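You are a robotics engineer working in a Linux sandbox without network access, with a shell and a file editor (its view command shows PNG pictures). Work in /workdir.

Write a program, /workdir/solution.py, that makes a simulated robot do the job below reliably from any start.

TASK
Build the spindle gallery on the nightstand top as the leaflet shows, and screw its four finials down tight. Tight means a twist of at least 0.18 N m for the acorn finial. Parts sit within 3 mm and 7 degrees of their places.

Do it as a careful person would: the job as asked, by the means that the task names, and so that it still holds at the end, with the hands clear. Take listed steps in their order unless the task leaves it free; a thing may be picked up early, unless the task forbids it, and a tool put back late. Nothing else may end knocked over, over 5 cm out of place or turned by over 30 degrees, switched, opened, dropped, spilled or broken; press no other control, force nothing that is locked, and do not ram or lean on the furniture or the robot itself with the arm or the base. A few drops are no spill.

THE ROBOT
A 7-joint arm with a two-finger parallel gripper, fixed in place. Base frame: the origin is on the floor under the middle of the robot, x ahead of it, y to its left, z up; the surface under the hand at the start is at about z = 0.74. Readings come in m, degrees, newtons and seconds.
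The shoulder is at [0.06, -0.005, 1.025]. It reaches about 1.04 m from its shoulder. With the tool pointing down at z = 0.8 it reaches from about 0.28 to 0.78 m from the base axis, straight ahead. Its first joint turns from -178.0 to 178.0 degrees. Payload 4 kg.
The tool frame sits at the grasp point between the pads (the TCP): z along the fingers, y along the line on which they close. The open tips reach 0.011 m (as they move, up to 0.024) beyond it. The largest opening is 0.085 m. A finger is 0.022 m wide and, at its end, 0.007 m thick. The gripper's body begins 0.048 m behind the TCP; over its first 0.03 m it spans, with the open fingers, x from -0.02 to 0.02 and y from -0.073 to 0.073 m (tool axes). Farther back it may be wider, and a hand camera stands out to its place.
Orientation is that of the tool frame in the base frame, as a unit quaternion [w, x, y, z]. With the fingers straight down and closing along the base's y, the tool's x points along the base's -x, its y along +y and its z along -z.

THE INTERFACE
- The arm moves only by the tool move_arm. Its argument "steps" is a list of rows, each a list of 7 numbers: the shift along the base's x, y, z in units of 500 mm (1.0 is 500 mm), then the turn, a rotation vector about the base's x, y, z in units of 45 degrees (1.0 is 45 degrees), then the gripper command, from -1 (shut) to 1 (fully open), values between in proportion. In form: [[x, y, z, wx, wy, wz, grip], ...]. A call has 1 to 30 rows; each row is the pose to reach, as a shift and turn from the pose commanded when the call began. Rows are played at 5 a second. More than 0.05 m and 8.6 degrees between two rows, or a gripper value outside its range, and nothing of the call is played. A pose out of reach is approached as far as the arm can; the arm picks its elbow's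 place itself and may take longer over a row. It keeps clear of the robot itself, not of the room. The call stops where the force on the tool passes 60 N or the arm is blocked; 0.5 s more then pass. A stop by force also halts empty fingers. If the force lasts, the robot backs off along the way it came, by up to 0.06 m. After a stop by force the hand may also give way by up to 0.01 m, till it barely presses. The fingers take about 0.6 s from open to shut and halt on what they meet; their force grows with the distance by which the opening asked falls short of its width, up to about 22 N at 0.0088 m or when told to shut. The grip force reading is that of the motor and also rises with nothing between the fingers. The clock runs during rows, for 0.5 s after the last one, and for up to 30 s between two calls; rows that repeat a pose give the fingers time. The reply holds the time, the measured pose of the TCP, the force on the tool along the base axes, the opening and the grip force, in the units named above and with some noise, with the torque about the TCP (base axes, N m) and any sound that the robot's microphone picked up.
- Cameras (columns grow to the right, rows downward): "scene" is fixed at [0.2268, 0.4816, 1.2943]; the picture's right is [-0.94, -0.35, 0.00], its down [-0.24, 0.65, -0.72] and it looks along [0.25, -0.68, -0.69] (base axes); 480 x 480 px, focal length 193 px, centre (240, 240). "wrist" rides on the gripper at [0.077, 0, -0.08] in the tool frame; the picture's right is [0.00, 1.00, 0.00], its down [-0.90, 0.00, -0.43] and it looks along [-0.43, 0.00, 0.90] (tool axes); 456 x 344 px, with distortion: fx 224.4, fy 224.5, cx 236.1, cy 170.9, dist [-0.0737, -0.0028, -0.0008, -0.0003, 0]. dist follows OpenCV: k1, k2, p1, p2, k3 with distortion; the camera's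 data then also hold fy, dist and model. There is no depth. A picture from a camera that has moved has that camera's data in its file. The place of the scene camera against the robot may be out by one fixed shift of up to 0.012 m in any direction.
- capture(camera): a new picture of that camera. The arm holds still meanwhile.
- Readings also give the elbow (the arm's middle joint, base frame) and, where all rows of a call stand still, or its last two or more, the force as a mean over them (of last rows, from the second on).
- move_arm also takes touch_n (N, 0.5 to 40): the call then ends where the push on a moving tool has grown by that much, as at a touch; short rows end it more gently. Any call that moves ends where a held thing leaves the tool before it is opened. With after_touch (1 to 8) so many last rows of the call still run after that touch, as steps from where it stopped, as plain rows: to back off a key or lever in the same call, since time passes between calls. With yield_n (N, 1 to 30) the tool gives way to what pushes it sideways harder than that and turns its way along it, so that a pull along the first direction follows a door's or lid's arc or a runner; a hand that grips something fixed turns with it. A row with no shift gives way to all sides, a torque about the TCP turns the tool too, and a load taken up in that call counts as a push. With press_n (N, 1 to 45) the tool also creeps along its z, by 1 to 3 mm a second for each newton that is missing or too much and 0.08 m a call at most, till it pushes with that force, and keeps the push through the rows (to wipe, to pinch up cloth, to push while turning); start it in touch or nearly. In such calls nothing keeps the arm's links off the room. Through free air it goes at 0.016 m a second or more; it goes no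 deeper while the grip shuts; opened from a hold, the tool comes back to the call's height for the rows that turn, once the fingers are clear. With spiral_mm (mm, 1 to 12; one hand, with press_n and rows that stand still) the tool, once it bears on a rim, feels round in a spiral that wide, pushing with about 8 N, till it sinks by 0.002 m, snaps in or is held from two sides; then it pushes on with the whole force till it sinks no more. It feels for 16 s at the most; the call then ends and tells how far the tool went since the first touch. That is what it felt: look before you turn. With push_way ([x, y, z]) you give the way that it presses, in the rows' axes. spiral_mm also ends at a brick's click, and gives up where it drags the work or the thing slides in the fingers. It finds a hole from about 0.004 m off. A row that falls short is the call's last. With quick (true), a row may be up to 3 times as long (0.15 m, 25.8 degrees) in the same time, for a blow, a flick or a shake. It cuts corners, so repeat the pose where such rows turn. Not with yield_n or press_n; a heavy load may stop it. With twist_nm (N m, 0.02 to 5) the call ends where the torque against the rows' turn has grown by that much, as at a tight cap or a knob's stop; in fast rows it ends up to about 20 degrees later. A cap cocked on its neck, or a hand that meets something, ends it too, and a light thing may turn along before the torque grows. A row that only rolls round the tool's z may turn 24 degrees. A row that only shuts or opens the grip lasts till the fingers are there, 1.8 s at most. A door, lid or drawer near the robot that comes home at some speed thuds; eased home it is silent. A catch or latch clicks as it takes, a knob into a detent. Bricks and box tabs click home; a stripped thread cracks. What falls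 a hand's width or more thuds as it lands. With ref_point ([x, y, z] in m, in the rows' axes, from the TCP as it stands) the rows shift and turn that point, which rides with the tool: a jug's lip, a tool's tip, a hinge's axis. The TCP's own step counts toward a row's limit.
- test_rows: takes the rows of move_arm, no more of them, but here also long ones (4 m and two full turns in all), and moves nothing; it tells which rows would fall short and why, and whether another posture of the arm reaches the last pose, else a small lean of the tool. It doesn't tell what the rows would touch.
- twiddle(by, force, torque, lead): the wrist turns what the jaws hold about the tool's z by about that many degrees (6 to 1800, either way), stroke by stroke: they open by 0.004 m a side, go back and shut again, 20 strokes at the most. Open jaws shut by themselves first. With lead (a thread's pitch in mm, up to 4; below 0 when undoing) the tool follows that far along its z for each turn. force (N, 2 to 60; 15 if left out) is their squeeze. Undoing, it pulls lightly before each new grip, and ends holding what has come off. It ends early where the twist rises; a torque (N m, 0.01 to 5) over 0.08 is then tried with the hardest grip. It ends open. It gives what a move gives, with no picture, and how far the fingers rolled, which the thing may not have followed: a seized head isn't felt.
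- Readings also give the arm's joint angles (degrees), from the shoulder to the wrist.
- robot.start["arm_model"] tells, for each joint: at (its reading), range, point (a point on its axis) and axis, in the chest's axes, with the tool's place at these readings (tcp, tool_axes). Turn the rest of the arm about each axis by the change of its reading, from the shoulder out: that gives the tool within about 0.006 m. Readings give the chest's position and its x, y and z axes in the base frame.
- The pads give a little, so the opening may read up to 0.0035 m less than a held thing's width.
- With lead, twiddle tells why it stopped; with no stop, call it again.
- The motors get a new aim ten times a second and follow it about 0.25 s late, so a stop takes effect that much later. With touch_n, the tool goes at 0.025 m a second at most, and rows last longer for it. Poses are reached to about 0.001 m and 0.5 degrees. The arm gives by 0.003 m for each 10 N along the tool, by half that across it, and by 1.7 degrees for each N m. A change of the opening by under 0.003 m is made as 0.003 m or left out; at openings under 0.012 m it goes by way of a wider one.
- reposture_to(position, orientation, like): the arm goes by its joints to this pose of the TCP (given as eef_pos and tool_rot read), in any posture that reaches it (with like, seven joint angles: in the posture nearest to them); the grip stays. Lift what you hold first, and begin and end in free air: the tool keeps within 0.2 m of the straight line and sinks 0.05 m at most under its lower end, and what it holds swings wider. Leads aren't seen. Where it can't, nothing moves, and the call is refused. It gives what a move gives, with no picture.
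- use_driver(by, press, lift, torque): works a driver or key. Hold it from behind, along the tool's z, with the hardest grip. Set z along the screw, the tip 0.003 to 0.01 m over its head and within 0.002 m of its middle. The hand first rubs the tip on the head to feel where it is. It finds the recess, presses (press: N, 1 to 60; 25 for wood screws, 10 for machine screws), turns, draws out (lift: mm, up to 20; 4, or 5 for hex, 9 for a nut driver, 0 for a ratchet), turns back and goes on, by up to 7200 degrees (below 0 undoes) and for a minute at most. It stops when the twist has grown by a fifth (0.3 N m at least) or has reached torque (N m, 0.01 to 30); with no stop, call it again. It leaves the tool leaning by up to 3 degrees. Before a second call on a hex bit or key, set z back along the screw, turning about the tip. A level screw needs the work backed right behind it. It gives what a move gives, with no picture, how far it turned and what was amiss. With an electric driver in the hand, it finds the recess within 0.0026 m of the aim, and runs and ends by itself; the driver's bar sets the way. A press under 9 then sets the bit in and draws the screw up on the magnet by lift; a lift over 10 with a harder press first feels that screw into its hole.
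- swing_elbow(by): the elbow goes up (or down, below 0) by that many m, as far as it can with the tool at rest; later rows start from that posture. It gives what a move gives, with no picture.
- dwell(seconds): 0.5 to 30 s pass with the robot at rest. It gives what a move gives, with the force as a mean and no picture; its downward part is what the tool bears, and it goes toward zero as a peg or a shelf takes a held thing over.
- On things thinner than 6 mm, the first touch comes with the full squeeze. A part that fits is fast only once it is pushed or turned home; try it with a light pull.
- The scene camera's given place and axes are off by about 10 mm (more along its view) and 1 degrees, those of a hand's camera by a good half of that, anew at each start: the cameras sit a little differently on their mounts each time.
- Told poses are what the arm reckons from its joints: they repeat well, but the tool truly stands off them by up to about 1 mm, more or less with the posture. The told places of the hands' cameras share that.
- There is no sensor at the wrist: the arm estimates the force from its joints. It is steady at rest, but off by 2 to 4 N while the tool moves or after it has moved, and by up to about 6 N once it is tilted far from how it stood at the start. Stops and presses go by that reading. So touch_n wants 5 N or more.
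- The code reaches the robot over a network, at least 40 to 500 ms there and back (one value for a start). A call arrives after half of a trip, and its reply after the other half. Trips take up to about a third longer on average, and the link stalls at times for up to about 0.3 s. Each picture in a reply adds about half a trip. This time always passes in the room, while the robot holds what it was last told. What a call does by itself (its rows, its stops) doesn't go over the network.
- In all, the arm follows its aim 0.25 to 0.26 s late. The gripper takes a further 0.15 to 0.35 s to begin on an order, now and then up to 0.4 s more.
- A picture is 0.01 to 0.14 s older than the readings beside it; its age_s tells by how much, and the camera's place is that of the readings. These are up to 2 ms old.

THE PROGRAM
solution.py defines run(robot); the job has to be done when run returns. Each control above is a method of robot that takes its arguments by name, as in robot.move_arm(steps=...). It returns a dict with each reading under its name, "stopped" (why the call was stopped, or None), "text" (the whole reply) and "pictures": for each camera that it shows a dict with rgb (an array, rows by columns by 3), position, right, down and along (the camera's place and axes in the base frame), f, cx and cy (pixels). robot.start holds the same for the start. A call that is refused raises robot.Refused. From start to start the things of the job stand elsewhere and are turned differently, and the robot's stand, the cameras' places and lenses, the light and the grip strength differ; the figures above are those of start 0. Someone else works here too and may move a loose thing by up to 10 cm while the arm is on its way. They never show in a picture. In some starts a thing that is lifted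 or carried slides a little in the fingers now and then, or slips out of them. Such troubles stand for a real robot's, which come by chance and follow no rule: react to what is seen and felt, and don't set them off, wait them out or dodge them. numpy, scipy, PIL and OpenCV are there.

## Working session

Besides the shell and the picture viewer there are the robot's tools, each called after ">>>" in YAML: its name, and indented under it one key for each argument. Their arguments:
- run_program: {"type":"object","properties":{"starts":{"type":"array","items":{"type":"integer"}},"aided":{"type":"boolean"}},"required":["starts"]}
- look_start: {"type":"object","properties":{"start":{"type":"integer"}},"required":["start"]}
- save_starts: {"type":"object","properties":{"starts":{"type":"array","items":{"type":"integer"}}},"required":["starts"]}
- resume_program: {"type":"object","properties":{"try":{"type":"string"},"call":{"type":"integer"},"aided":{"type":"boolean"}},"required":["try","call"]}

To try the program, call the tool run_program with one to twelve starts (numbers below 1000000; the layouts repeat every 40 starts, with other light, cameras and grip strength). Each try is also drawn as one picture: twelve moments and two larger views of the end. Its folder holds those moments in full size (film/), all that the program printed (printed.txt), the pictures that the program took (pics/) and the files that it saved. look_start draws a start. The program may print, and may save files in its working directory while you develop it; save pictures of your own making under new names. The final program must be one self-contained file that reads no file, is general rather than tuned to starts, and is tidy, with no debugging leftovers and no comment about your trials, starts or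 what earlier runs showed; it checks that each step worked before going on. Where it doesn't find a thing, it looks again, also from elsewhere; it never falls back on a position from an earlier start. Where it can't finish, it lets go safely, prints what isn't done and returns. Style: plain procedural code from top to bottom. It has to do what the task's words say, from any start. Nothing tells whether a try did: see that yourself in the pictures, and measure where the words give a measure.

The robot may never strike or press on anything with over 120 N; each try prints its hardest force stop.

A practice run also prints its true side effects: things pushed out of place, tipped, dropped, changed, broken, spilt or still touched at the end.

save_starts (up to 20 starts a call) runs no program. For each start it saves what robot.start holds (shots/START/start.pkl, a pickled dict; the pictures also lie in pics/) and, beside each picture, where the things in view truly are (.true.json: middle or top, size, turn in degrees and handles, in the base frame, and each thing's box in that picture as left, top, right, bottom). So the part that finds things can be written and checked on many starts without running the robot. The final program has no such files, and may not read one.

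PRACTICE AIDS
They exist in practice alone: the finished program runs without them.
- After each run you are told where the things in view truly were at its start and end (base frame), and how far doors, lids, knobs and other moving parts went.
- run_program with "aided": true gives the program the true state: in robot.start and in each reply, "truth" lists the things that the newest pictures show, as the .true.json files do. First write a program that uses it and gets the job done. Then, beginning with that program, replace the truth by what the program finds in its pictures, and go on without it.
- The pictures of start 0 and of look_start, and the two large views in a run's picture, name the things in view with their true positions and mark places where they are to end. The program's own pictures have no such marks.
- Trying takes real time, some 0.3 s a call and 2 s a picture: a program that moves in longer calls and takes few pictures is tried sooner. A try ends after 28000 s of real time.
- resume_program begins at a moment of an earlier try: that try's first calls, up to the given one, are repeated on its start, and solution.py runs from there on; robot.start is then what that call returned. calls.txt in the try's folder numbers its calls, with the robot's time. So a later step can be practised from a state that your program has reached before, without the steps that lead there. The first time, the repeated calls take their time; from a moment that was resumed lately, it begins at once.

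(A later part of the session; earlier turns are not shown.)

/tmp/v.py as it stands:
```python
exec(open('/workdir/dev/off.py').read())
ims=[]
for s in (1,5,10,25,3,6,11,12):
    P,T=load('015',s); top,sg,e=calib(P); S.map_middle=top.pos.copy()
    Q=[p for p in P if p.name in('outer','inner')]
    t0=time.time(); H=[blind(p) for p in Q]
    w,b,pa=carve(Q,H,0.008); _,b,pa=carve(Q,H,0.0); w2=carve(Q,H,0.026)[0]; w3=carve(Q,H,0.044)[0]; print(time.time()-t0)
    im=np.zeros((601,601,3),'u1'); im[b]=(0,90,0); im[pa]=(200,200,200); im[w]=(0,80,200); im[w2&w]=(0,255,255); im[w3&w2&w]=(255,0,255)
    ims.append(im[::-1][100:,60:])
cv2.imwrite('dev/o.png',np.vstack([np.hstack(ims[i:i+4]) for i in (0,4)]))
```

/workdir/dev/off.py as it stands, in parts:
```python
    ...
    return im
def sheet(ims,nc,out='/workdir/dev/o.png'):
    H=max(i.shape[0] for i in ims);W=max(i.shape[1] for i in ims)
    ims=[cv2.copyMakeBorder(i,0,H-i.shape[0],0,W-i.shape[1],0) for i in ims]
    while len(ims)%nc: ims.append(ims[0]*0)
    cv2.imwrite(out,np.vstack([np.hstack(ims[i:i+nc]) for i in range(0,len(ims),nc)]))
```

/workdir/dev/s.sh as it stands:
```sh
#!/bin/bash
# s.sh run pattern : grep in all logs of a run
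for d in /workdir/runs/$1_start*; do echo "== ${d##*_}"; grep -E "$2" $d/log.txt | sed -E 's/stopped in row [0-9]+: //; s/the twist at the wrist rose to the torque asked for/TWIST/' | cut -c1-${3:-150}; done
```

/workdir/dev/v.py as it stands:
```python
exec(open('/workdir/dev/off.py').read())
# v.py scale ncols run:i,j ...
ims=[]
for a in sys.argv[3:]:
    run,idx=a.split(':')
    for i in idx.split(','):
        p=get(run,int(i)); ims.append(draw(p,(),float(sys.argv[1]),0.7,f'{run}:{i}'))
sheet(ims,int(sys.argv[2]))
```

>>> run_program:
  starts: [42,43,44,45,46,47,48,50,51,52,53,54]

```text
start 42: the program ran to its end; ended at 1879 s after 609 calls; force stops 0; side effects: none; picture: runs/047_start42/film.png
truly, at the start (base frame, m): nightstand top middle [0.554, 0.22, 0.787], turned -93.0 degrees; corner post middle [0.536, -0.158, 0.765], turned -36.0 degrees; corner post middle [0.615, -0.175, 0.765], turned 22.0 degrees; corner post middle [0.683, 0.113, 0.765], turned -140.0 degrees; corner post middle [0.473, -0.082, 0.765], turned 88.0 degrees; turned spindle middle [0.445, 0.52, 0.783], turned -90.0 degrees; turned spindle middle [0.445, 0.475, 0.783], turned -90.0 degrees; turned spindle middle [0.445, 0.43, 0.783], turned -90.0 degrees; turned spindle middle [0.49, 0.52, 0.783], turned -90.0 degrees; turned spindle middle [0.49, 0.475, 0.783], turned -90.0 degrees; turned spindle middle [0.49, 0.43, 0.783], turned -90.0 degrees; turned spindle middle [0.535, 0.52, 0.783], turned -90.0 degrees; turned spindle middle [0.535, 0.475, 0.783], turned -90.0 degrees; turned spindle middle [0.535, 0.43, 0.783], turned -90.0 degrees; long rail middle [0.403, 0.192, 0.748], turned -96.0 degrees; short rail middle [0.487, -0.255, 0.748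], turned 94.0 degrees
truly, at the end (base frame, m): nightstand top middle [0.554, 0.22, 0.787], turned -92.0 degrees; corner post middle [0.487, 0.358, 0.783], turned 163.0 degrees; corner post middle [0.477, 0.087, 0.783], turned 21.0 degrees; corner post middle [0.631, 0.352, 0.783], turned 141.0 degrees; turned spindle middle [0.583, 0.354, 0.783], turned -102.0 degrees; turned spindle middle [0.626, 0.217, 0.783], turned -101.0 degrees; turned spindle middle [0.629, 0.307, 0.783], turned -91.0 degrees; turned spindle middle [0.624, 0.172, 0.783], turned -101.0 degrees; turned spindle middle [0.628, 0.262, 0.783], turned -93.0 degrees; turned spindle middle [0.536, 0.356, 0.783], turned -93.0 degrees; turned spindle middle [0.622, 0.127, 0.783], turned -83.0 degrees; long rail middle [0.626, 0.217, 0.816], turned -92.0 degrees; short rail middle [0.56, 0.355, 0.816], turned -2.0 degrees; short rail middle [0.549, 0.085, 0.816], turned -2.0 degrees; acorn finial middle [0.487, 0.358, 0.839], turned 136.0 degrees; acorn finial middle [0.631, 0.352, 0.839], turned 161.0 degrees
20 built; 0 troubles; [c609 p81] END 1878.8 cpu 47.8

start 43: the program ran to its end; ended at 3040 s after 1058 calls; force stops 0; side effects: none; picture: runs/047_start43/film.png
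truly, at the start (base frame, m): nightstand top middle [0.295, 0.553, 0.787], turned -42.0 degrees; corner post middle [0.422, 0.262, 0.765], turned 44.0 degrees; corner post middle [0.594, 0.457, 0.765], turned 145.0 degrees; corner post middle [0.511, 0.186, 0.765], turned 25.0 degrees; corner post middle [0.385, 0.313, 0.765], turned -179.0 degrees; turned spindle middle [0.017, 0.682, 0.783], turned -45.0 degrees; turned spindle middle [0.049, 0.651, 0.783], turned -45.0 degrees; turned spindle middle [0.081, 0.619, 0.783], turned -45.0 degrees; turned spindle middle [0.049, 0.714, 0.783], turned -45.0 degrees; turned spindle middle [0.081, 0.682, 0.783], turned -45.0 degrees; turned spindle middle [0.113, 0.651, 0.783], turned -45.0 degrees; turned spindle middle [0.081, 0.746, 0.783], turned -45.0 degrees; turned spindle middle [0.113, 0.714, 0.783], turned -45.0 degrees; turned spindle middle [0.145, 0.682, 0.783], turned -45.0 degrees; long rail middle [0.22, 0.433, 0.748], turned -45.0 degrees; short rail middle [0.498, 0.568, 0.748], turned 118.0 degrees
truly, at the end (base frame, m): nightstand top middle [0.291, 0.542, 0.787], turned -37.0 degrees; corner post middle [0.227, 0.681, 0.783], turned 97.0 degrees; corner post middle [0.14, 0.566, 0.783], turned -177.0 degrees; turned spindle middle [0.334, 0.599, 0.783], turned -56.0 degrees; turned spindle middle [0.298, 0.626, 0.783], turned -42.0 degrees; turned spindle middle [0.262, 0.654, 0.783], turned -28.0 degrees; turned spindle middle [0.406, 0.545, 0.783], turned -36.0 degrees; turned spindle middle [0.168, 0.604, 0.783], turned -48.0 degrees; turned spindle middle [0.197, 0.643, 0.783], turned -49.0 degrees; turned spindle middle [0.37, 0.572, 0.783], turned -38.0 degrees; long rail middle [0.334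, 0.599, 0.816], turned -37.0 degrees; short rail middle [0.399, 0.46, 0.816], turned 53.0 degrees; short rail middle [0.183, 0.623, 0.816], turned 53.0 degrees; acorn finial middle [0.227, 0.681, 0.839], turned 129.0 degrees; acorn finial middle [0.14, 0.566, 0.839], turned 38.0 degrees; acorn finial middle [0.355, 0.403, 0.839], turned 19.0 degrees
Trouble: a spindle slipped out of the fingers.
Trouble: a spindle is not in its place.
Trouble: a spindle slipped out of the fingers.
Trouble: a short rail is not where it was.
20 built; 5 troubles; [c1058 p162] END 3039.6 cpu 97.9

start 44: the program ran to its end; ended at 2068 s after 653 calls; force stops 0; side effects: none; picture: runs/047_start44/film.png
truly, at the start (base frame, m): nightstand top middle [0.302, 0.498, 0.787], turned -48.0 degrees; corner post middle [0.585, 0.425, 0.765], turned 7.0 degrees; corner post middle [0.612, 0.062, 0.765], turned -151.0 degrees; corner post middle [0.48, 0.503, 0.765], turned -69.0 degrees; corner post middle [0.513, 0.245, 0.765], turned 129.0 degrees; turned spindle middle [-0.018, 0.647, 0.783], turned -45.0 degrees; turned spindle middle [0.014, 0.615, 0.783], turned -45.0 degrees; turned spindle middle [0.046, 0.583, 0.783], turned -45.0 degrees; turned spindle middle [0.014, 0.679, 0.783], turned -45.0 degrees; turned spindle middle [0.046, 0.647, 0.783], turned -45.0 degrees; turned spindle middle [0.078, 0.615, 0.783], turned -45.0 degrees; turned spindle middle [0.046, 0.711, 0.783], turned -45.0 degrees; turned spindle middle [0.078, 0.679, 0.783], turned -45.0 degrees; turned spindle middle [0.109, 0.647, 0.783], turned -45.0 degrees; long rail middle [0.168, 0.403, 0.748], turned 132.0 degrees; short rail middle [0.623, 0.163, 0.748], turned -150.0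 degrees
truly, at the end (base frame, m): nightstand top middle [0.302, 0.496, 0.787], turned -48.0 degrees; corner post middle [0.158, 0.549, 0.783], turned 54.0 degrees; corner post middle [0.265, 0.645, 0.783], turned 178.0 degrees; turned spindle middle [0.23, 0.613, 0.783], turned -67.0 degrees; turned spindle middle [0.355, 0.545, 0.783], turned -57.0 degrees; turned spindle middle [0.295, 0.612, 0.783], turned -47.0 degrees; turned spindle middle [0.385, 0.511, 0.783], turned -57.0 degrees; turned spindle middle [0.325, 0.578, 0.783], turned -53.0 degrees; turned spindle middle [0.194, 0.582, 0.783], turned -59.0 degrees; turned spindle middle [0.415, 0.478, 0.783], turned -47.0 degrees; long rail middle [0.355, 0.545, 0.816], turned 132.0 degrees; short rail middle [0.391, 0.396, 0.816], turned 42.0 degrees; short rail middle [0.212, 0.598, 0.816], turned 42.0 degrees; acorn finial middle [0.338, 0.348, 0.839], turned 149.0 degrees; acorn finial middle [0.265, 0.645, 0.839], turned 165.0 degrees; acorn finial middle [0.445, 0.444, 0.839], turned 138.0 degrees
20 built; 0 troubles; [c653 p88] END 2068.2 cpu 49.9

start 45: the program ran to its end; ended at 2326 s after 821 calls; force stops 0; side effects: none; picture: runs/047_start45/film.png
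truly, at the start (base frame, m): nightstand top middle [0.43, 0.506, 0.787], turned -40.0 degrees; corner post middle [0.467, 0.243, 0.765], turned 173.0 degrees; corner post middle [0.873, 0.336, 0.765], turned 161.0 degrees; corner post middle [0.674, 0.421, 0.765], turned 134.0 degrees; corner post middle [0.616, 0.177, 0.765], turned 109.0 degrees; turned spindle middle [0.124, 0.647, 0.783], turned -45.0 degrees; turned spindle middle [0.156, 0.679, 0.783], turned -45.0 degrees; turned spindle middle [0.187, 0.647, 0.783], turned -45.0 degrees; turned spindle middle [0.187, 0.711, 0.783], turned -45.0 degrees; turned spindle middle [0.219, 0.679, 0.783], turned -45.0 degrees; long rail middle [0.321, 0.403, 0.748], turned 132.0 degrees; short rail middle [0.58, 0.355, 0.748], turned 41.0 degrees; short rail middle [0.559, 0.246, 0.748], turned 52.0 degrees; acorn finial middle [0.765, 0.339, 0.755], turned 121.0 degrees; acorn finial middle [0.697, 0.304, 0.755], turned 127.0 degrees; acorn finial middle [0.652, 0.046, 0.755], turned 102.0 degrees
truly, at the end (base frame, m): nightstand top middle [0.438, 0.486, 0.787], turned -40.0 degrees; corner post middle [0.379, 0.628, 0.783], turned -123.0 degrees; corner post middle [0.497, 0.345, 0.783], turned 19.0 degrees; corner post middle [0.288, 0.517, 0.783], turned -74.0 degrees; turned spindle middle [0.449, 0.571, 0.783], turned -39.0 degrees; turned spindle middle [0.414, 0.599, 0.783], turned -30.0 degrees; turned spindle middle [0.319, 0.554, 0.783], turned -59.0 degrees; turned spindle middle [0.484, 0.542, 0.783], turned -39.0 degrees; turned spindle middle [0.349, 0.591, 0.783], turned -63.0 degrees; long rail middle [0.484, 0.542, 0.816], turned 140.0 degrees; short rail middle [0.542, 0.401, 0.816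], turned 51.0 degrees; short rail middle [0.334, 0.573, 0.816], turned 51.0 degrees; acorn finial middle [0.288, 0.517, 0.839], turned -67.0 degrees; acorn finial middle [0.496, 0.345, 0.839], turned 91.0 degrees; acorn finial middle [0.588, 0.456, 0.839], turned 82.0 degrees; acorn finial middle [0.38, 0.628, 0.839], turned 167.0 degrees
Trouble: the nightstand top is not where it was.
Trouble: the nightstand top is not where it was.
Trouble: a short rail slipped out of the fingers.
Trouble: a short rail is not in its place.
20 built; 6 troubles; [c821 p140] END 2325.9 cpu 68.1

start 46: the program ran to its end; ended at 2819 s after 1007 calls; force stops 0; side effects: none; picture: runs/047_start46/film.png
truly, at the start (base frame, m): nightstand top middle [0.433, 0.54, 0.787], turned 145.0 degrees; corner post middle [0.58, 0.109, 0.765], turned 27.0 degrees; corner post middle [0.478, 0.257, 0.765], turned -107.0 degrees; corner post middle [0.76, 0.349, 0.765], turned 109.0 degrees; corner post middle [0.534, 0.17, 0.765], turned -30.0 degrees; turned spindle middle [0.123, 0.647, 0.783], turned -45.0 degrees; turned spindle middle [0.155, 0.615, 0.783], turned -45.0 degrees; turned spindle middle [0.187, 0.583, 0.783], turned -45.0 degrees; turned spindle middle [0.155, 0.679, 0.783], turned -45.0 degrees; turned spindle middle [0.187, 0.647, 0.783], turned -45.0 degrees; turned spindle middle [0.219, 0.615, 0.783], turned -45.0 degrees; turned spindle middle [0.187, 0.711, 0.783], turned -45.0 degrees; turned spindle middle [0.219, 0.679, 0.783], turned -45.0 degrees; turned spindle middle [0.251, 0.647, 0.783], turned -45.0 degrees; long rail middle [0.255, 0.447, 0.748], turned -45.0 degrees; short rail middle [0.615, 0.398, 0.748], turned 58.0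 degrees
truly, at the end (base frame, m): nightstand top middle [0.411, 0.512, 0.787], turned 145.0 degrees; corner post middle [0.563, 0.495, 0.783], turned 28.0 degrees; corner post middle [0.481, 0.376, 0.783], turned 132.0 degrees; corner post middle [0.259, 0.53, 0.783], turned -139.0 degrees; turned spindle middle [0.508, 0.416, 0.783], turned -85.0 degrees; turned spindle middle [0.536, 0.455, 0.783], turned -85.0 degrees; long rail middle [0.37, 0.453, 0.816], turned -35.0 degrees; short rail middle [0.522, 0.435, 0.816], turned -125.0 degrees; short rail middle [0.299, 0.589, 0.816], turned -125.0 degrees; acorn finial middle [0.563, 0.495, 0.839], turned 102.0 degrees; acorn finial middle [0.34, 0.648, 0.839], turned 4.0 degrees; acorn finial middle [0.259, 0.53, 0.839], turned 179.0 degrees; acorn finial middle [0.481, 0.376, 0.839], turned -152.0 degrees
Trouble: a post slipped out of the fingers.
Trouble: a spindle slipped out of the fingers.
Trouble: the grip missed a spindle.
20 built; 5 troubles; [c1007 p162] END 2818.6 cpu 106.4

start 47: the program ran to its end; ended at 2252 s after 743 calls; force stops 0; side effects: none; picture: runs/047_start47/film.png
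truly, at the start (base frame, m): nightstand top middle [0.477, 0.173, 0.787], turned -90.0 degrees; corner post middle [0.543, -0.129, 0.765], turned -107.0 degrees; corner post middle [0.622, -0.3, 0.765], turned -60.0 degrees; corner post middle [0.487, -0.209, 0.765], turned 131.0 degrees; corner post middle [0.346, -0.257, 0.765], turned 105.0 degrees; turned spindle middle [0.395, 0.47, 0.783], turned -90.0 degrees; turned spindle middle [0.395, 0.425, 0.783], turned -90.0 degrees; turned spindle middle [0.395, 0.38, 0.783], turned -90.0 degrees; turned spindle middle [0.44, 0.47, 0.783], turned -90.0 degrees; turned spindle middle [0.44, 0.425, 0.783], turned -90.0 degrees; turned spindle middle [0.44, 0.38, 0.783], turned -90.0 degrees; turned spindle middle [0.485, 0.47, 0.783], turned -90.0 degrees; turned spindle middle [0.485, 0.425, 0.783], turned -90.0 degrees; turned spindle middle [0.485, 0.38, 0.783], turned -90.0 degrees; long rail middle [0.334, 0.219, 0.748], turned -87.0 degrees; short rail middle [0.516, -0.059, 0.748], turned -1.0 degrees
truly, at the end (base frame, m): nightstand top middle [0.473, 0.172, 0.787], turned -90.0 degrees; corner post middle [0.401, 0.308, 0.783], turned 36.0 degrees; corner post middle [0.401, 0.037, 0.783], turned -173.0 degrees; turned spindle middle [0.497, 0.308, 0.783], turned -109.0 degrees; turned spindle middle [0.449, 0.308, 0.783], turned -99.0 degrees; long rail middle [0.545, 0.173, 0.816], turned -90.0 degrees; short rail middle [0.472, 0.308, 0.816], turned 0.0 degrees; short rail middle [0.473, 0.038, 0.816], turned 0.0 degrees; acorn finial middle [0.401, 0.307, 0.839], turned -65.0 degrees; acorn finial middle [0.545, 0.307, 0.839], turned 64.0 degrees; acorn finial middle [0.401, 0.037, 0.839],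 turned 142.0 degrees; acorn finial middle [0.545, 0.037, 0.839], turned 72.0 degrees; leaflet middle [0.831, 0.111, 0.873], turned -76.0 degrees
Trouble: a short rail slipped out of the fingers.
20 built; 1 troubles; [c743 p104] END 2252.1 cpu 53.4

start 48: the program ran to its end; ended at 1993 s after 624 calls; force stops 0; side effects: none; picture: runs/047_start48/film.png
truly, at the start (base frame, m): nightstand top middle [0.602, 0.136, 0.787], turned 86.0 degrees; corner post middle [0.537, -0.131, 0.765], turned 125.0 degrees; corner post middle [0.532, -0.367, 0.765], turned -38.0 degrees; corner post middle [0.457, -0.141, 0.765], turned -12.0 degrees; corner post middle [0.611, -0.193, 0.765], turned -42.0 degrees; turned spindle middle [0.495, 0.47, 0.783], turned -90.0 degrees; turned spindle middle [0.495, 0.425, 0.783], turned -90.0 degrees; turned spindle middle [0.495, 0.38, 0.783], turned -90.0 degrees; turned spindle middle [0.54, 0.47, 0.783], turned -90.0 degrees; turned spindle middle [0.54, 0.425, 0.783], turned -90.0 degrees; turned spindle middle [0.54, 0.38, 0.783], turned -90.0 degrees; turned spindle middle [0.585, 0.47, 0.783], turned -90.0 degrees; turned spindle middle [0.585, 0.425, 0.783], turned -90.0 degrees; turned spindle middle [0.585, 0.38, 0.783], turned -90.0 degrees; long rail middle [0.45, 0.039, 0.748], turned -87.0 degrees; short rail middle [0.727, -0.186, 0.748], turned 158.0 degrees
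truly, at the end (base frame, m): nightstand top middle [0.602, 0.138, 0.787], turned 86.0 degrees; corner post middle [0.541, 0.278, 0.783], turned -91.0 degrees; corner post middle [0.685, 0.267, 0.783], turned 32.0 degrees; corner post middle [0.52, 0.008, 0.783], turned -141.0 degrees; corner post middle [0.664, -0.002, 0.783], turned -94.0 degrees; turned spindle middle [0.534, 0.188, 0.783], turned -104.0 degrees; turned spindle middle [0.527, 0.099, 0.783], turned -96.0 degrees; turned spindle middle [0.616, 0.002, 0.783], turned -135.0 degrees; turned spindle middle [0.537, 0.233, 0.783], turned -85.0 degrees; turned spindle middle [0.531, 0.144, 0.783], turned -96.0 degrees; turned spindle middle [0.637, 0.271, 0.783], turned -105.0 degrees; turned spindle middle [0.589, 0.274, 0.783], turned -105.0 degrees; turned spindle middle [0.569, 0.005, 0.783], turned -135.0 degrees; long rail middle [0.53, 0.143, 0.816], turned -94.0 degrees; short rail middle [0.613, 0.272, 0.816], turned 176.0 degrees; short rail middle [0.592, 0.003, 0.816], turned 176.0 degrees
Trouble: the grip missed a finial.
20 built; 1 troubles; [c624 p92] END 1992.5 cpu 53.8

start 50: the program ran to its end; ended at 2217 s after 649 calls; force stops 0; side effects: none; picture: runs/047_start50/film.png
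truly, at the start (base frame, m): nightstand top middle [0.484, 0.146, 0.787], turned -91.0 degrees; corner post middle [0.449, -0.039, 0.765], turned 164.0 degrees; corner post middle [0.321, 0.099, 0.765], turned -43.0 degrees; corner post middle [0.603, -0.165, 0.765], turned 18.0 degrees; corner post middle [0.389, -0.046, 0.765], turned -141.0 degrees; turned spindle middle [0.395, 0.47, 0.783], turned -90.0 degrees; turned spindle middle [0.395, 0.425, 0.783], turned -90.0 degrees; turned spindle middle [0.395, 0.38, 0.783], turned -90.0 degrees; turned spindle middle [0.44, 0.47, 0.783], turned -90.0 degrees; turned spindle middle [0.44, 0.425, 0.783], turned -90.0 degrees; turned spindle middle [0.44, 0.38, 0.783], turned -90.0 degrees; turned spindle middle [0.485, 0.47, 0.783], turned -90.0 degrees; turned spindle middle [0.485, 0.425, 0.783], turned -90.0 degrees; turned spindle middle [0.485, 0.38, 0.783], turned -90.0 degrees; long rail middle [0.362, 0.15, 0.748], turned -90.0 degrees; short rail middle [0.511, -0.089, 0.748], turned -180.0 degrees
truly, at the end (base frame, m): nightstand top middle [0.483, 0.145, 0.787], turned -91.0 degrees; corner post middle [0.413, 0.281, 0.783], turned -3.0 degrees; corner post middle [0.557, 0.279, 0.783], turned -31.0 degrees; corner post middle [0.409, 0.011, 0.783], turned -110.0 degrees; turned spindle middle [0.51, 0.28, 0.783], turned -110.0 degrees; turned spindle middle [0.461, 0.281, 0.783], turned -92.0 degrees; long rail middle [0.555, 0.144, 0.816], turned -91.0 degrees; short rail middle [0.486, 0.28, 0.816], turned -1.0 degrees; short rail middle [0.481, 0.01, 0.816], turned -1.0 degrees; acorn finial middle [0.413, 0.281, 0.839], turned -96.0 degrees; acorn finial middle [0.409, 0.011, 0.839],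 turned 147.0 degrees; acorn finial middle [0.553, 0.009, 0.839], turned 122.0 degrees; acorn finial middle [0.557, 0.279, 0.839], turned -84.0 degrees; leaflet middle [0.805, 0.175, 0.873], turned -77.0 degrees
20 built; 0 troubles; [c649 p95] END 2217.1 cpu 58.4

start 51: the program ran to its end; ended at 2143 s after 628 calls; force stops 0; side effects: none; picture: runs/047_start51/film.png
truly, at the start (base frame, m): nightstand top middle [0.489, 0.084, 0.787], turned -97.0 degrees; corner post middle [0.31, -0.351, 0.765], turned -148.0 degrees; corner post middle [0.599, -0.232, 0.765], turned -39.0 degrees; corner post middle [0.479, -0.424, 0.765], turned 42.0 degrees; corner post middle [0.432, -0.289, 0.765], turned 115.0 degrees; turned spindle middle [0.345, 0.42, 0.783], turned -90.0 degrees; turned spindle middle [0.345, 0.375, 0.783], turned -90.0 degrees; turned spindle middle [0.345, 0.33, 0.783], turned -90.0 degrees; turned spindle middle [0.39, 0.42, 0.783], turned -90.0 degrees; turned spindle middle [0.39, 0.375, 0.783], turned -90.0 degrees; turned spindle middle [0.39, 0.33, 0.783], turned -90.0 degrees; turned spindle middle [0.435, 0.42, 0.783], turned -90.0 degrees; turned spindle middle [0.435, 0.375, 0.783], turned -90.0 degrees; turned spindle middle [0.435, 0.33, 0.783], turned -90.0 degrees; long rail middle [0.327, 0.14, 0.748], turned -83.0 degrees; short rail middle [0.43, -0.117, 0.748], turned -4.0 degrees
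truly, at the end (base frame, m): nightstand top middle [0.489, 0.086, 0.787], turned -97.0 degrees; corner post middle [0.434, 0.229, 0.783], turned 103.0 degrees; corner post middle [0.4, -0.039, 0.783], turned -65.0 degrees; corner post middle [0.543, -0.057, 0.783], turned 93.0 degrees; turned spindle middle [0.53, 0.217, 0.783], turned -117.0 degrees; turned spindle middle [0.482, 0.223, 0.783], turned -107.0 degrees; long rail middle [0.56, 0.077, 0.816], turned -97.0 degrees; short rail middle [0.472, -0.048, 0.816], turned -7.0 degrees; short rail middle [0.506, 0.22, 0.816], turned -7.0 degrees; acorn finial middle [0.4, -0.039, 0.839], turned 167.0 degrees; acorn finial middle [0.577, 0.211, 0.839], turned 150.0 degrees; acorn finial middle [0.543, -0.057, 0.839], turned -117.0 degrees; acorn finial middle [0.434, 0.229, 0.839], turned 138.0 degrees; leaflet middle [0.768, 0.165, 0.873], turned -88.0 degrees
Trouble: the grip missed a finial.
20 built; 1 troubles; [c628 p90] END 2142.8 cpu 52.5

start 52: the program ran to its end; ended at 2026 s after 632 calls; force stops 0; side effects: none; picture: runs/047_start52/film.png
truly, at the start (base frame, m): nightstand top middle [0.336, 0.509, 0.787], turned 150.0 degrees; corner post middle [0.346, 0.227, 0.765], turned -132.0 degrees; corner post middle [0.682, 0.339, 0.765], turned -106.0 degrees; corner post middle [0.733, 0.273, 0.765], turned -42.0 degrees; corner post middle [0.422, 0.245, 0.765], turned 111.0 degrees; turned spindle middle [0.018, 0.612, 0.783], turned -45.0 degrees; turned spindle middle [0.049, 0.58, 0.783], turned -45.0 degrees; turned spindle middle [0.081, 0.548, 0.783], turned -45.0 degrees; turned spindle middle [0.049, 0.643, 0.783], turned -45.0 degrees; turned spindle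 middle [0.081, 0.612, 0.783], turned -45.0 degrees; turned spindle middle [0.113, 0.58, 0.783], turned -45.0 degrees; turned spindle middle [0.081, 0.675, 0.783], turned -45.0 degrees; turned spindle middle [0.113, 0.643, 0.783], turned -45.0 degrees; turned spindle middle [0.145, 0.612, 0.783], turned -45.0 degrees; long rail middle [0.222, 0.379, 0.748], turned -44.0 degrees; short rail middle [0.526, 0.377, 0.748], turned 28.0 degrees
truly, at the end (base frame, m): nightstand top middle [0.336, 0.508, 0.787], turned 149.0 degrees; corner post middle [0.489, 0.5, 0.783], turned -124.0 degrees; turned spindle middle [0.465, 0.459, 0.783], turned -90.0 degrees; turned spindle middle [0.44, 0.418, 0.783], turned -81.0 degrees; long rail middle [0.299, 0.446, 0.816], turned -31.0 degrees; short rail middle [0.22, 0.577, 0.816], turned -121.0 degrees; short rail middle [0.452, 0.438, 0.816], turned -121.0 degrees; acorn finial middle [0.183, 0.515, 0.839], turned 4.0 degrees; acorn finial middle [0.489, 0.5, 0.839], turned 164.0 degrees; acorn finial middle [0.415, 0.376, 0.839], turned -13.0 degrees
20 built; 0 troubles; [c632 p87] END 2025.5 cpu 50.5

start 53: the program ran to its end; ended at 2376 s after 793 calls; force stops 0; side effects: none; picture: runs/047_start53/film.png
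truly, at the start (base frame, m): nightstand top middle [0.479, 0.173, 0.787], turned -105.0 degrees; corner post middle [0.394, -0.119, 0.765], turned 13.0 degrees; corner post middle [0.441, -0.051, 0.765], turned -173.0 degrees; corner post middle [0.549, -0.297, 0.765], turned -11.0 degrees; corner post middle [0.303, -0.3, 0.765], turned -44.0 degrees; turned spindle middle [0.39, 0.43, 0.783], turned -90.0 degrees; turned spindle middle [0.435, 0.43, 0.783], turned -90.0 degrees; long rail middle [0.289, 0.205, 0.748], turned -89.0 degrees; short rail middle [0.627, -0.098, 0.748], turned -7.0 degrees; short rail middle [0.644, -0.225, 0.748], turned -67.0 degrees; acorn finial middle [0.478, -0.231, 0.755], turned 43.0 degrees; acorn finial middle [0.288, -0.174, 0.755], turned 130.0 degrees; acorn finial middle [0.289, 0.0, 0.755], turned 80.0 degrees; acorn finial middle [0.364, -0.261, 0.755], turned -80.0 degrees
truly, at the end (base frame, m): nightstand top middle [0.476, 0.174, 0.787], turned -106.0 degrees; corner post middle [0.509, 0.025, 0.783], turned 124.0 degrees; corner post middle [0.37, 0.063, 0.783], turned -122.0 degrees; corner post middle [0.444, 0.323, 0.783], turned 117.0 degrees; turned spindle middle [0.536, 0.298, 0.783], turned -105.0 degrees; turned spindle middle [0.49, 0.31, 0.783], turned -105.0 degrees; long rail middle [0.546, 0.154, 0.816], turned -106.0 degrees; short rail middle [0.514, 0.304, 0.816], turned -16.0 degrees; short rail middle [0.44, 0.044, 0.816], turned -16.0 degrees; acorn finial middle [0.444, 0.323, 0.839], turned -141.0 degrees; acorn finial middle [0.583, 0.284, 0.839], turned 167.0 degrees; acorn finial middle [0.37, 0.064, 0.839], turned 39.0 degrees; acorn finial middle [0.509, 0.024, 0.839], turned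 -125.0 degrees; leaflet middle [0.778, 0.235, 0.873], turned -81.0 degrees
Trouble: a spindle slipped out of the fingers.
20 built; 1 troubles; [c793 p96] END 2376.4 cpu 52.5

start 54: the program ran to its end; ended at 2118 s after 650 calls; force stops 0; side effects: none; picture: runs/047_start54/film.png
truly, at the start (base frame, m): nightstand top middle [0.525, 0.216, 0.787], turned -82.0 degrees; corner post middle [0.405, -0.251, 0.765], turned -21.0 degrees; corner post middle [0.37, -0.189, 0.765], turned 144.0 degrees; corner post middle [0.712, -0.164, 0.765], turned 13.0 degrees; corner post middle [0.611, -0.012, 0.765], turned 20.0 degrees; turned spindle middle [0.395, 0.52, 0.783], turned -90.0 degrees; turned spindle middle [0.395, 0.475, 0.783], turned -90.0 degrees; turned spindle middle [0.395, 0.43, 0.783], turned -90.0 degrees; turned spindle middle [0.44, 0.52, 0.783], turned -90.0 degrees; turned spindle middle [0.44, 0.475, 0.783], turned -90.0 degrees; turned spindle middle [0.44, 0.43, 0.783], turned -90.0 degrees; turned spindle middle [0.485, 0.52, 0.783], turned -90.0 degrees; turned spindle middle [0.485, 0.475, 0.783], turned -90.0 degrees; turned spindle middle [0.485, 0.43, 0.783], turned -90.0 degrees; long rail middle [0.353, 0.25, 0.748], turned 103.0 degrees; short rail middle [0.456, -0.008, 0.748], turned 9.0 degrees
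truly, at the end (base frame, m): nightstand top middle [0.525, 0.215, 0.787], turned -82.0 degrees; corner post middle [0.615, 0.091, 0.783], turned -27.0 degrees; corner post middle [0.577, 0.359, 0.783], turned -136.0 degrees; corner post middle [0.472, 0.071, 0.783], turned -106.0 degrees; corner post middle [0.435, 0.339, 0.783], turned 163.0 degrees; turned spindle middle [0.53, 0.352, 0.783], turned -102.0 degrees; turned spindle middle [0.483, 0.346, 0.783], turned -101.0 degrees; long rail middle [0.596, 0.225, 0.816], turned 98.0 degrees; short rail middle [0.507, 0.349, 0.816], turned 8.0 degrees; short rail middle [0.544, 0.082, 0.816], turned 8.0 degrees; acorn finial middle [0.472, 0.072, 0.839], turned -6.0 degrees; acorn finial middle [0.615, 0.092, 0.839], turned 12.0 degrees; acorn finial middle [0.578, 0.359, 0.839], turned -45.0 degrees; acorn finial middle [0.435, 0.339, 0.839], turned -135.0 degrees
Trouble: the grip missed a finial.
20 built; 1 troubles; [c650 p92] END 2117.8 cpu 52.4
```

```bash
cd /workdir; ls runs/047_start42 runs/047_start42/film; dev/s.sh 047 "twiddle 45" 130 | awk '/==/{printf "\n%s: ",$2; next}{printf "%s/%s ", $5, $(NF-1)}'; echo; dev/s.sh 047 "TROUBLE|LOST|found .*stray|unwind|stopped on|STOP" 140
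```

```text
runs/047_start42:
calls.txt
film
film.png
joints.txt
log.txt
pics
pics.pkl
printed.txt
solution.py

runs/047_start42/film:
00_0s.png
01_41s.png
02_117s.png
03_166s.png
04_258s.png
05_362s.png
06_564s.png
07_778s.png
08_988s.png
09_1223s.png
10_1587s.png
11_1879s.png

start42: 0.25/1 0.25/2 0.25/1 0.25/7 
start43: 0.25/45 0.23/2 0.25/2 0.25/1 0.25/2 
start44: 0.25/45 0.23/10 0.25/45 0.23/45 0.21/45 0.2/2 0.25/45 0.23/16 0.25/45 0.23/10 
start45: 0.25/2 0.25/1 0.25/1 0.25/11 
start46: 0.25/1 0.25/1 0.25/1 0.25/2 
start47: 0.25/2 0.25/1 0.25/1 0.25/11 
start48: 0.25/2 0.25/1 0.25/1 0.25/2 
start50: 0.25/1 0.25/45 0.23/29 0.21/2 0.25/2 0.25/11 
start51: 0.25/34 0.23/2 0.25/45 0.23/33 0.21/1 0.25/1 0.25/1 
start52: 0.25/1 0.25/1 0.25/1 0.25/2 
start53: 0.25/2 0.25/45 0.23/10 0.25/45 0.23/45 0.21/2 0.25/45 0.23/2 
start54: 0.25/40 0.23/2 0.25/1 0.25/9 0.25/33 0.23/1 
== start42
== start43
[c217 p38] STOP the held thing left the tool
[c217 p38] LOST spindle [342.31 608.12 857.35] 0 464.3
[c217 p38] TROUBLE in put_in a spindle slipped out of the fingers
[c234 p38] TROUBLE a spindle is not in its place 
[c266 p48] found spindle [429.37 722.49 746.57] 0.466 lying stray
[c276 p50] STOP the held thing left the tool
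[c276 p50] LOST spindle [ 81.42 683.87 887.21] 0 598.5
[c276 p50] TROUBLE in put_in a spindle slipped out of the fingers
[c276 p50] TROUBLE a spindle slipped out of the fingers 
[c308 p60] found spindle [430.17 722.09 746.57] 0.499 lying stray
[c342 p76] found spindle [430.17 720.89 746.57] 0.556 lying stray
[c342 p76] found spindle [ 56.37 689.19 764.57] 0.508 lying stray
[c850 p125] TROUBLE a short rail is not where it was 
== start44
== start45
[c0 p-1] unwind (124.5 -43.1 85.4 96.1 42.9 88.5 137.8) [   0.4    -1.69    1.02 -178.42    0.     -0.11]
[c134 p30] TROUBLE in put_in the nightstand top is not where it was
[c134 p30] TROUBLE the nightstand top is not where it was 
[c160 p42] TROUBLE in put_in the nightstand top is not where it was
[c160 p42] TROUBLE the nightstand top is not where it was 
[c516 p92] STOP the held thing left the tool
[c516 p92] LOST short rail [579.44 355.07 842.86] 0 1002.5
[c516 p92] TROUBLE in put_in a short rail slipped out of the fingers
[c525 p92] TROUBLE a short rail is not in its place 
[c546 p102] found short rail [579.37 356.45 748.05] 0.705  stray
== start46
[c80 p22] STOP the held thing left the tool
[c80 p22] LOST post [406.08 488.18 924.1 ] 0 177.5
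[c80 p22] TROUBLE in put_in a post slipped out of the fingers
[c80 p22] TROUBLE a post slipped out of the fingers 
[c100 p32] found post [426.38 463.42 783.03] 0.574  stray
[c215 p47] STOP the held thing left the tool
[c215 p47] LOST spindle [264.08 560.1  925.31] 0 433.4
[c215 p47] TROUBLE in put_in a spindle slipped out of the fingers
[c215 p47] TROUBLE a spindle slipped out of the fingers 
[c247 p57] found spindle [254.88 482.62 746.53] 0.599 lying stray
[c492 p87] TROUBLE the grip missed a spindle 
[c513 p97] found spindle [407.28 384.62 746.53] 0.58 lying stray
== start47
[c405 p62] STOP the held thing left the tool
[c405 p62] LOST short rail [ 386.53 -305.75  842.39] 0 820.6
[c405 p62] TROUBLE a short rail slipped out of the fingers 
[c426 p72] found short rail [ 381.36 -272.72  751.06] 0.573  stray
== start48
[c573 p79] TROUBLE the grip missed a finial 
== start50
== start51
[c537 p74] TROUBLE the grip missed a finial 
== start52
== start53
[c186 p34] STOP the held thing left the tool
[c186 p34] LOST spindle [391.62 429.89 880.48] 0 367.8
[c186 p34] TROUBLE a spindle slipped out of the fingers 
== start54
[c0 p-1] unwind (123.0 -41.9 77.1 81.8 42.4 104.6 142.9) [   0.4    -5.7     1.12 -174.3    -0.11    0.  ]
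[c507 p71] TROUBLE the grip missed a finial 
```

```bash
cd /workdir && cat > dev/ends.py <<'E'
import sys,glob,cv2,numpy as np
ims=[]
for d in sorted(glob.glob(f'/workdir/runs/{sys.argv[1]}_start*')):
    f=sorted(glob.glob(d+'/film/*'))[-1]
    im=cv2.imread(f); h,w=im.shape[:2]
    im=cv2.resize(im[int(h*.27):int(h*.87),int(w*.2):int(w*.9)],None,fx=1.5*480/w,fy=1.5*480/w,interpolation=cv2.INTER_CUBIC)
    cv2.putText(im,d.split('_')[-1],(3,16),0,0.6,(0,0,255),2); ims.append(im)
while len(ims)%4: ims.append(ims[0]*0)
cv2.imwrite('/workdir/dev/o.png',np.vstack([np.hstack(ims[i:i+4]) for i in range(0,len(ims),4)]))
E
python3 dev/ends.py 047
```

```text
(no output)
```

View /workdir/dev/o.png

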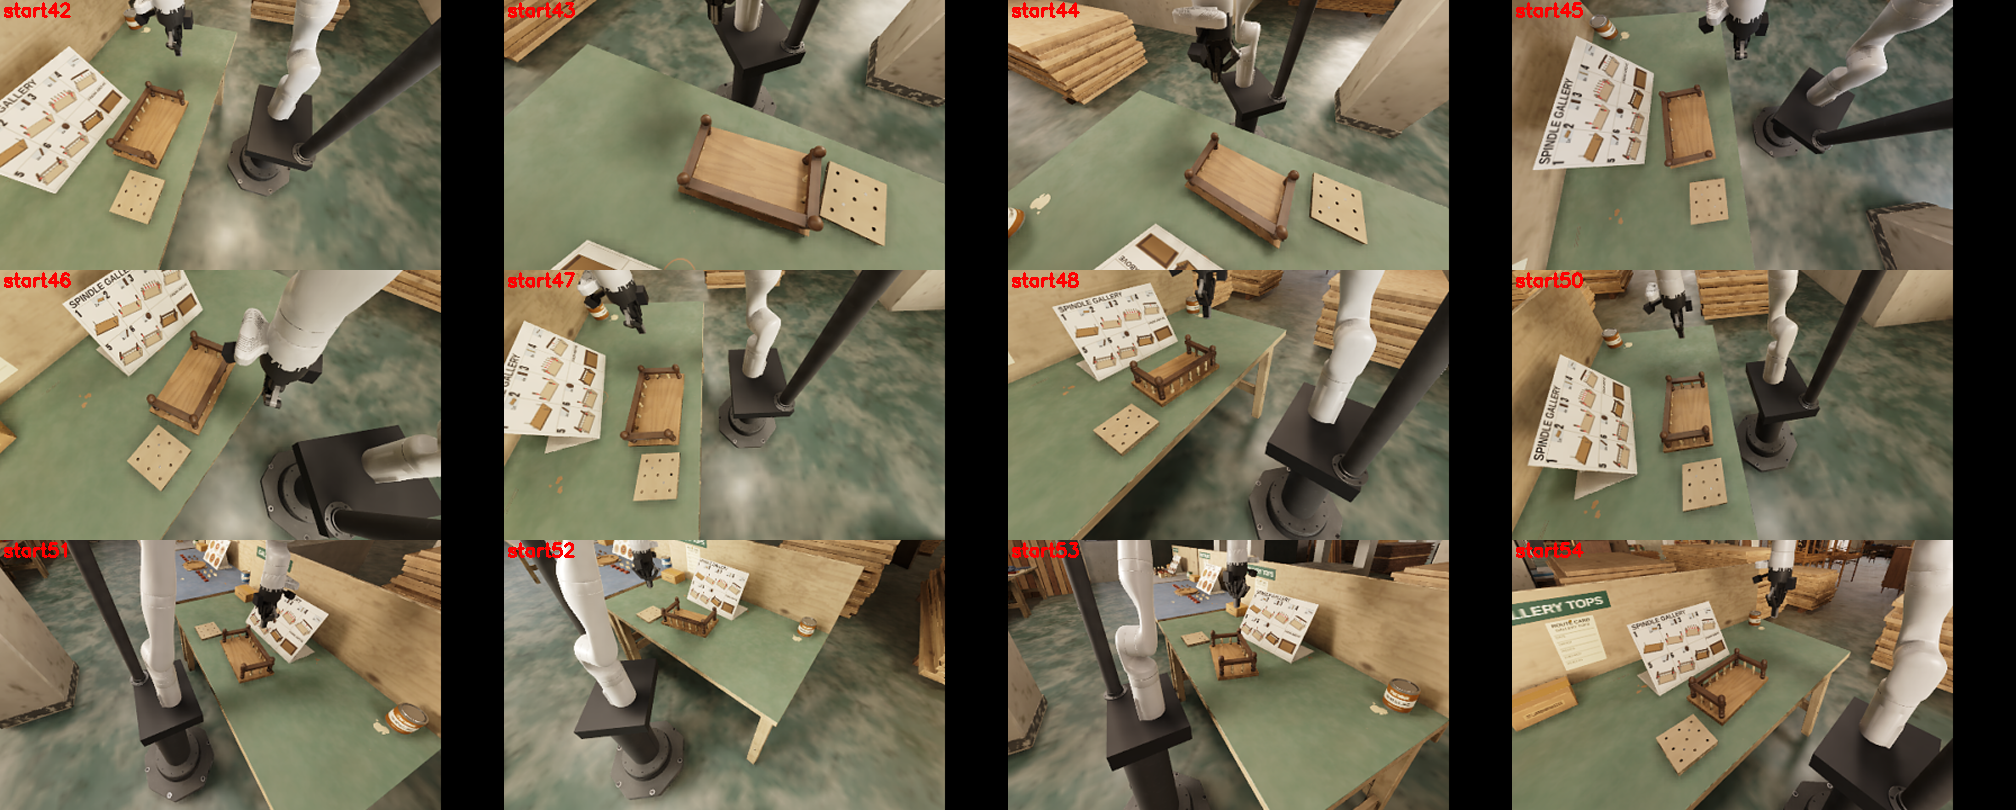

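```bash
cd /workdir && grep -nE "^\[c(1[0-9][0-9]) " runs/047_start45/log.txt | cut -c1-170; grep -E "pull" runs/047_start4[356]/log.txt | cut -c1-170; python3 dev/v.py 1.3 3 047_start45:28,29,30,41,42,53
```

```text
38:[c100 p25] in hand [-0.74  0.23 -0.1 ] [-4.94 -0.   44.13]
39:[c105 p26] sight top 1 0 [-0.07  1.16] -0.0255
40:[c105 p26] in hand [0.08 0.03 0.01] [-5.68  0.23 44.03]
41:[c109 p26] probe [0. 0.] [ 0.71  0.07 -5.84] None (1.7 -1 1.4)
42:[c112 p26] seated [ 0.61 -0.23 -1.04] stopped in row 15: TOUCH (-0.9 -0.8 1.5)
43:[c117 p26] height 0.93 stopped in row 12: TOUCH (0.3 -0.1 1.4)
44:[c118 p26] STEP post (0.135 -0.072) 0 263.8
45:[c120 p27] sight post 1 0.41 [ 0.87 -2.02] 0
46:[c127 p27] gripped post 0.039 200 0 0.0356 0.0211 [0.16 0.25 0.03] [ 0.87 22.52  0.78 -2.52 35.    0.  ] 279.4
47:[c128 p28] in hand [-0.5   0.4  -0.35] [-20.28  -0.    38.56]
48:[c132 p29] sight top 0 1000.0 [0. 0.] 0
49:[c134 p30] sight top 1 5.82 [-4.64 -3.2 ] 1.45
50:[c134 p30] TROUBLE in put_in the nightstand top is not where it was
51:[c134 p30] TROUBLE the nightstand top is not where it was 
52:[c134 p30] STEP post (0.135 -0.072) 1 289.3
53:[c155 p40] leaflet 0.892
54:[c155 p40] survey {'post': 0, 'spindle': 0, 'long rail': 0, 'short rail': 0, 'finial': 0}
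55:[c158 p41] sight top 0 1000.0 [0. 0.] 0
56:[c160 p42] sight top 1 5.66 [-1.9  -2.26] 0.449
57:[c160 p42] TROUBLE in put_in the nightstand top is not where it was
58:[c160 p42] TROUBLE the nightstand top is not where it was 
59:[c160 p42] STEP post (0.135 -0.072) 2 334.9
60:[c181 p52] leaflet 0.884
61:[c181 p52] survey {'post': 0, 'spindle': 0, 'long rail': 0, 'short rail': 0, 'finial': 0}
62:[c184 p52] put down post None [ 0.43  0.26 -1.44] [  0.62  22.59   0.78 -42.59  35.     0.  ] 0.0366 stopped in row 17: TOUCH
63:[c188 p53] sight post 0.979 0.323 [-1.83  1.45] 0
64:[c192 p53] gripped post 0.0317 40 0 0.0356 0.0211 [-0.03 -0.1  -0.03] [ 0.62 22.45  0.79 -2.45 -0.    0.  ] 396.6
65:[c193 p54] in hand [-1.02  0.32 -0.  ] [ 0.06 -0.   44.97]
66:[c197 p55] sight top 1 0 [ 0.02 -1.25] 0.12
67:[c197 p55] in hand None [-0.96  0.32 44.97]
runs/047_start43/log.txt:[c906 p140] pull 0.72 0.704 [ -6.21 -23.18   0.  ]
runs/047_start43/log.txt:[c910 p140] pulled [ -5.98 -22.74  -0.03] None (-1.3 3.3 -0.6) 0.0057
runs/047_start45/log.txt:[c638 p114] pull 0.719 0.704 [ 12.   -20.78   0.  ]
runs/047_start45/log.txt:[c642 p114] pulled [ 10.6  -18.92  -0.46] None (-3.8 3.5 0.6) 0.0055
runs/047_start46/log.txt:[c789 p118] pull 0.743 0.726 [  8.28 -30.91   0.  ]
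runs/047_start46/log.txt:[c793 p118] pulled [  7.03 -28.56  -0.41] None (-1.6 5 -1.3) 0.0058
runs/047_start46/log.txt:[c815 p128] pull 0.727 0.712 [-32.   0.   0.]
runs/047_start46/log.txt:[c819 p128] pulled [-28.76  -0.71  -0.32] None (3.9 -0.1 0) 0.0058
runs/047_start46/log.txt:[c841 p138] pull 0.712 0.707 [-6.93 -4.    0.  ]
runs/047_start46/log.txt:[c845 p138] pulled [-4.3  -4.42 -0.43] None (2.9 1.5 0.5) 0.0058
```

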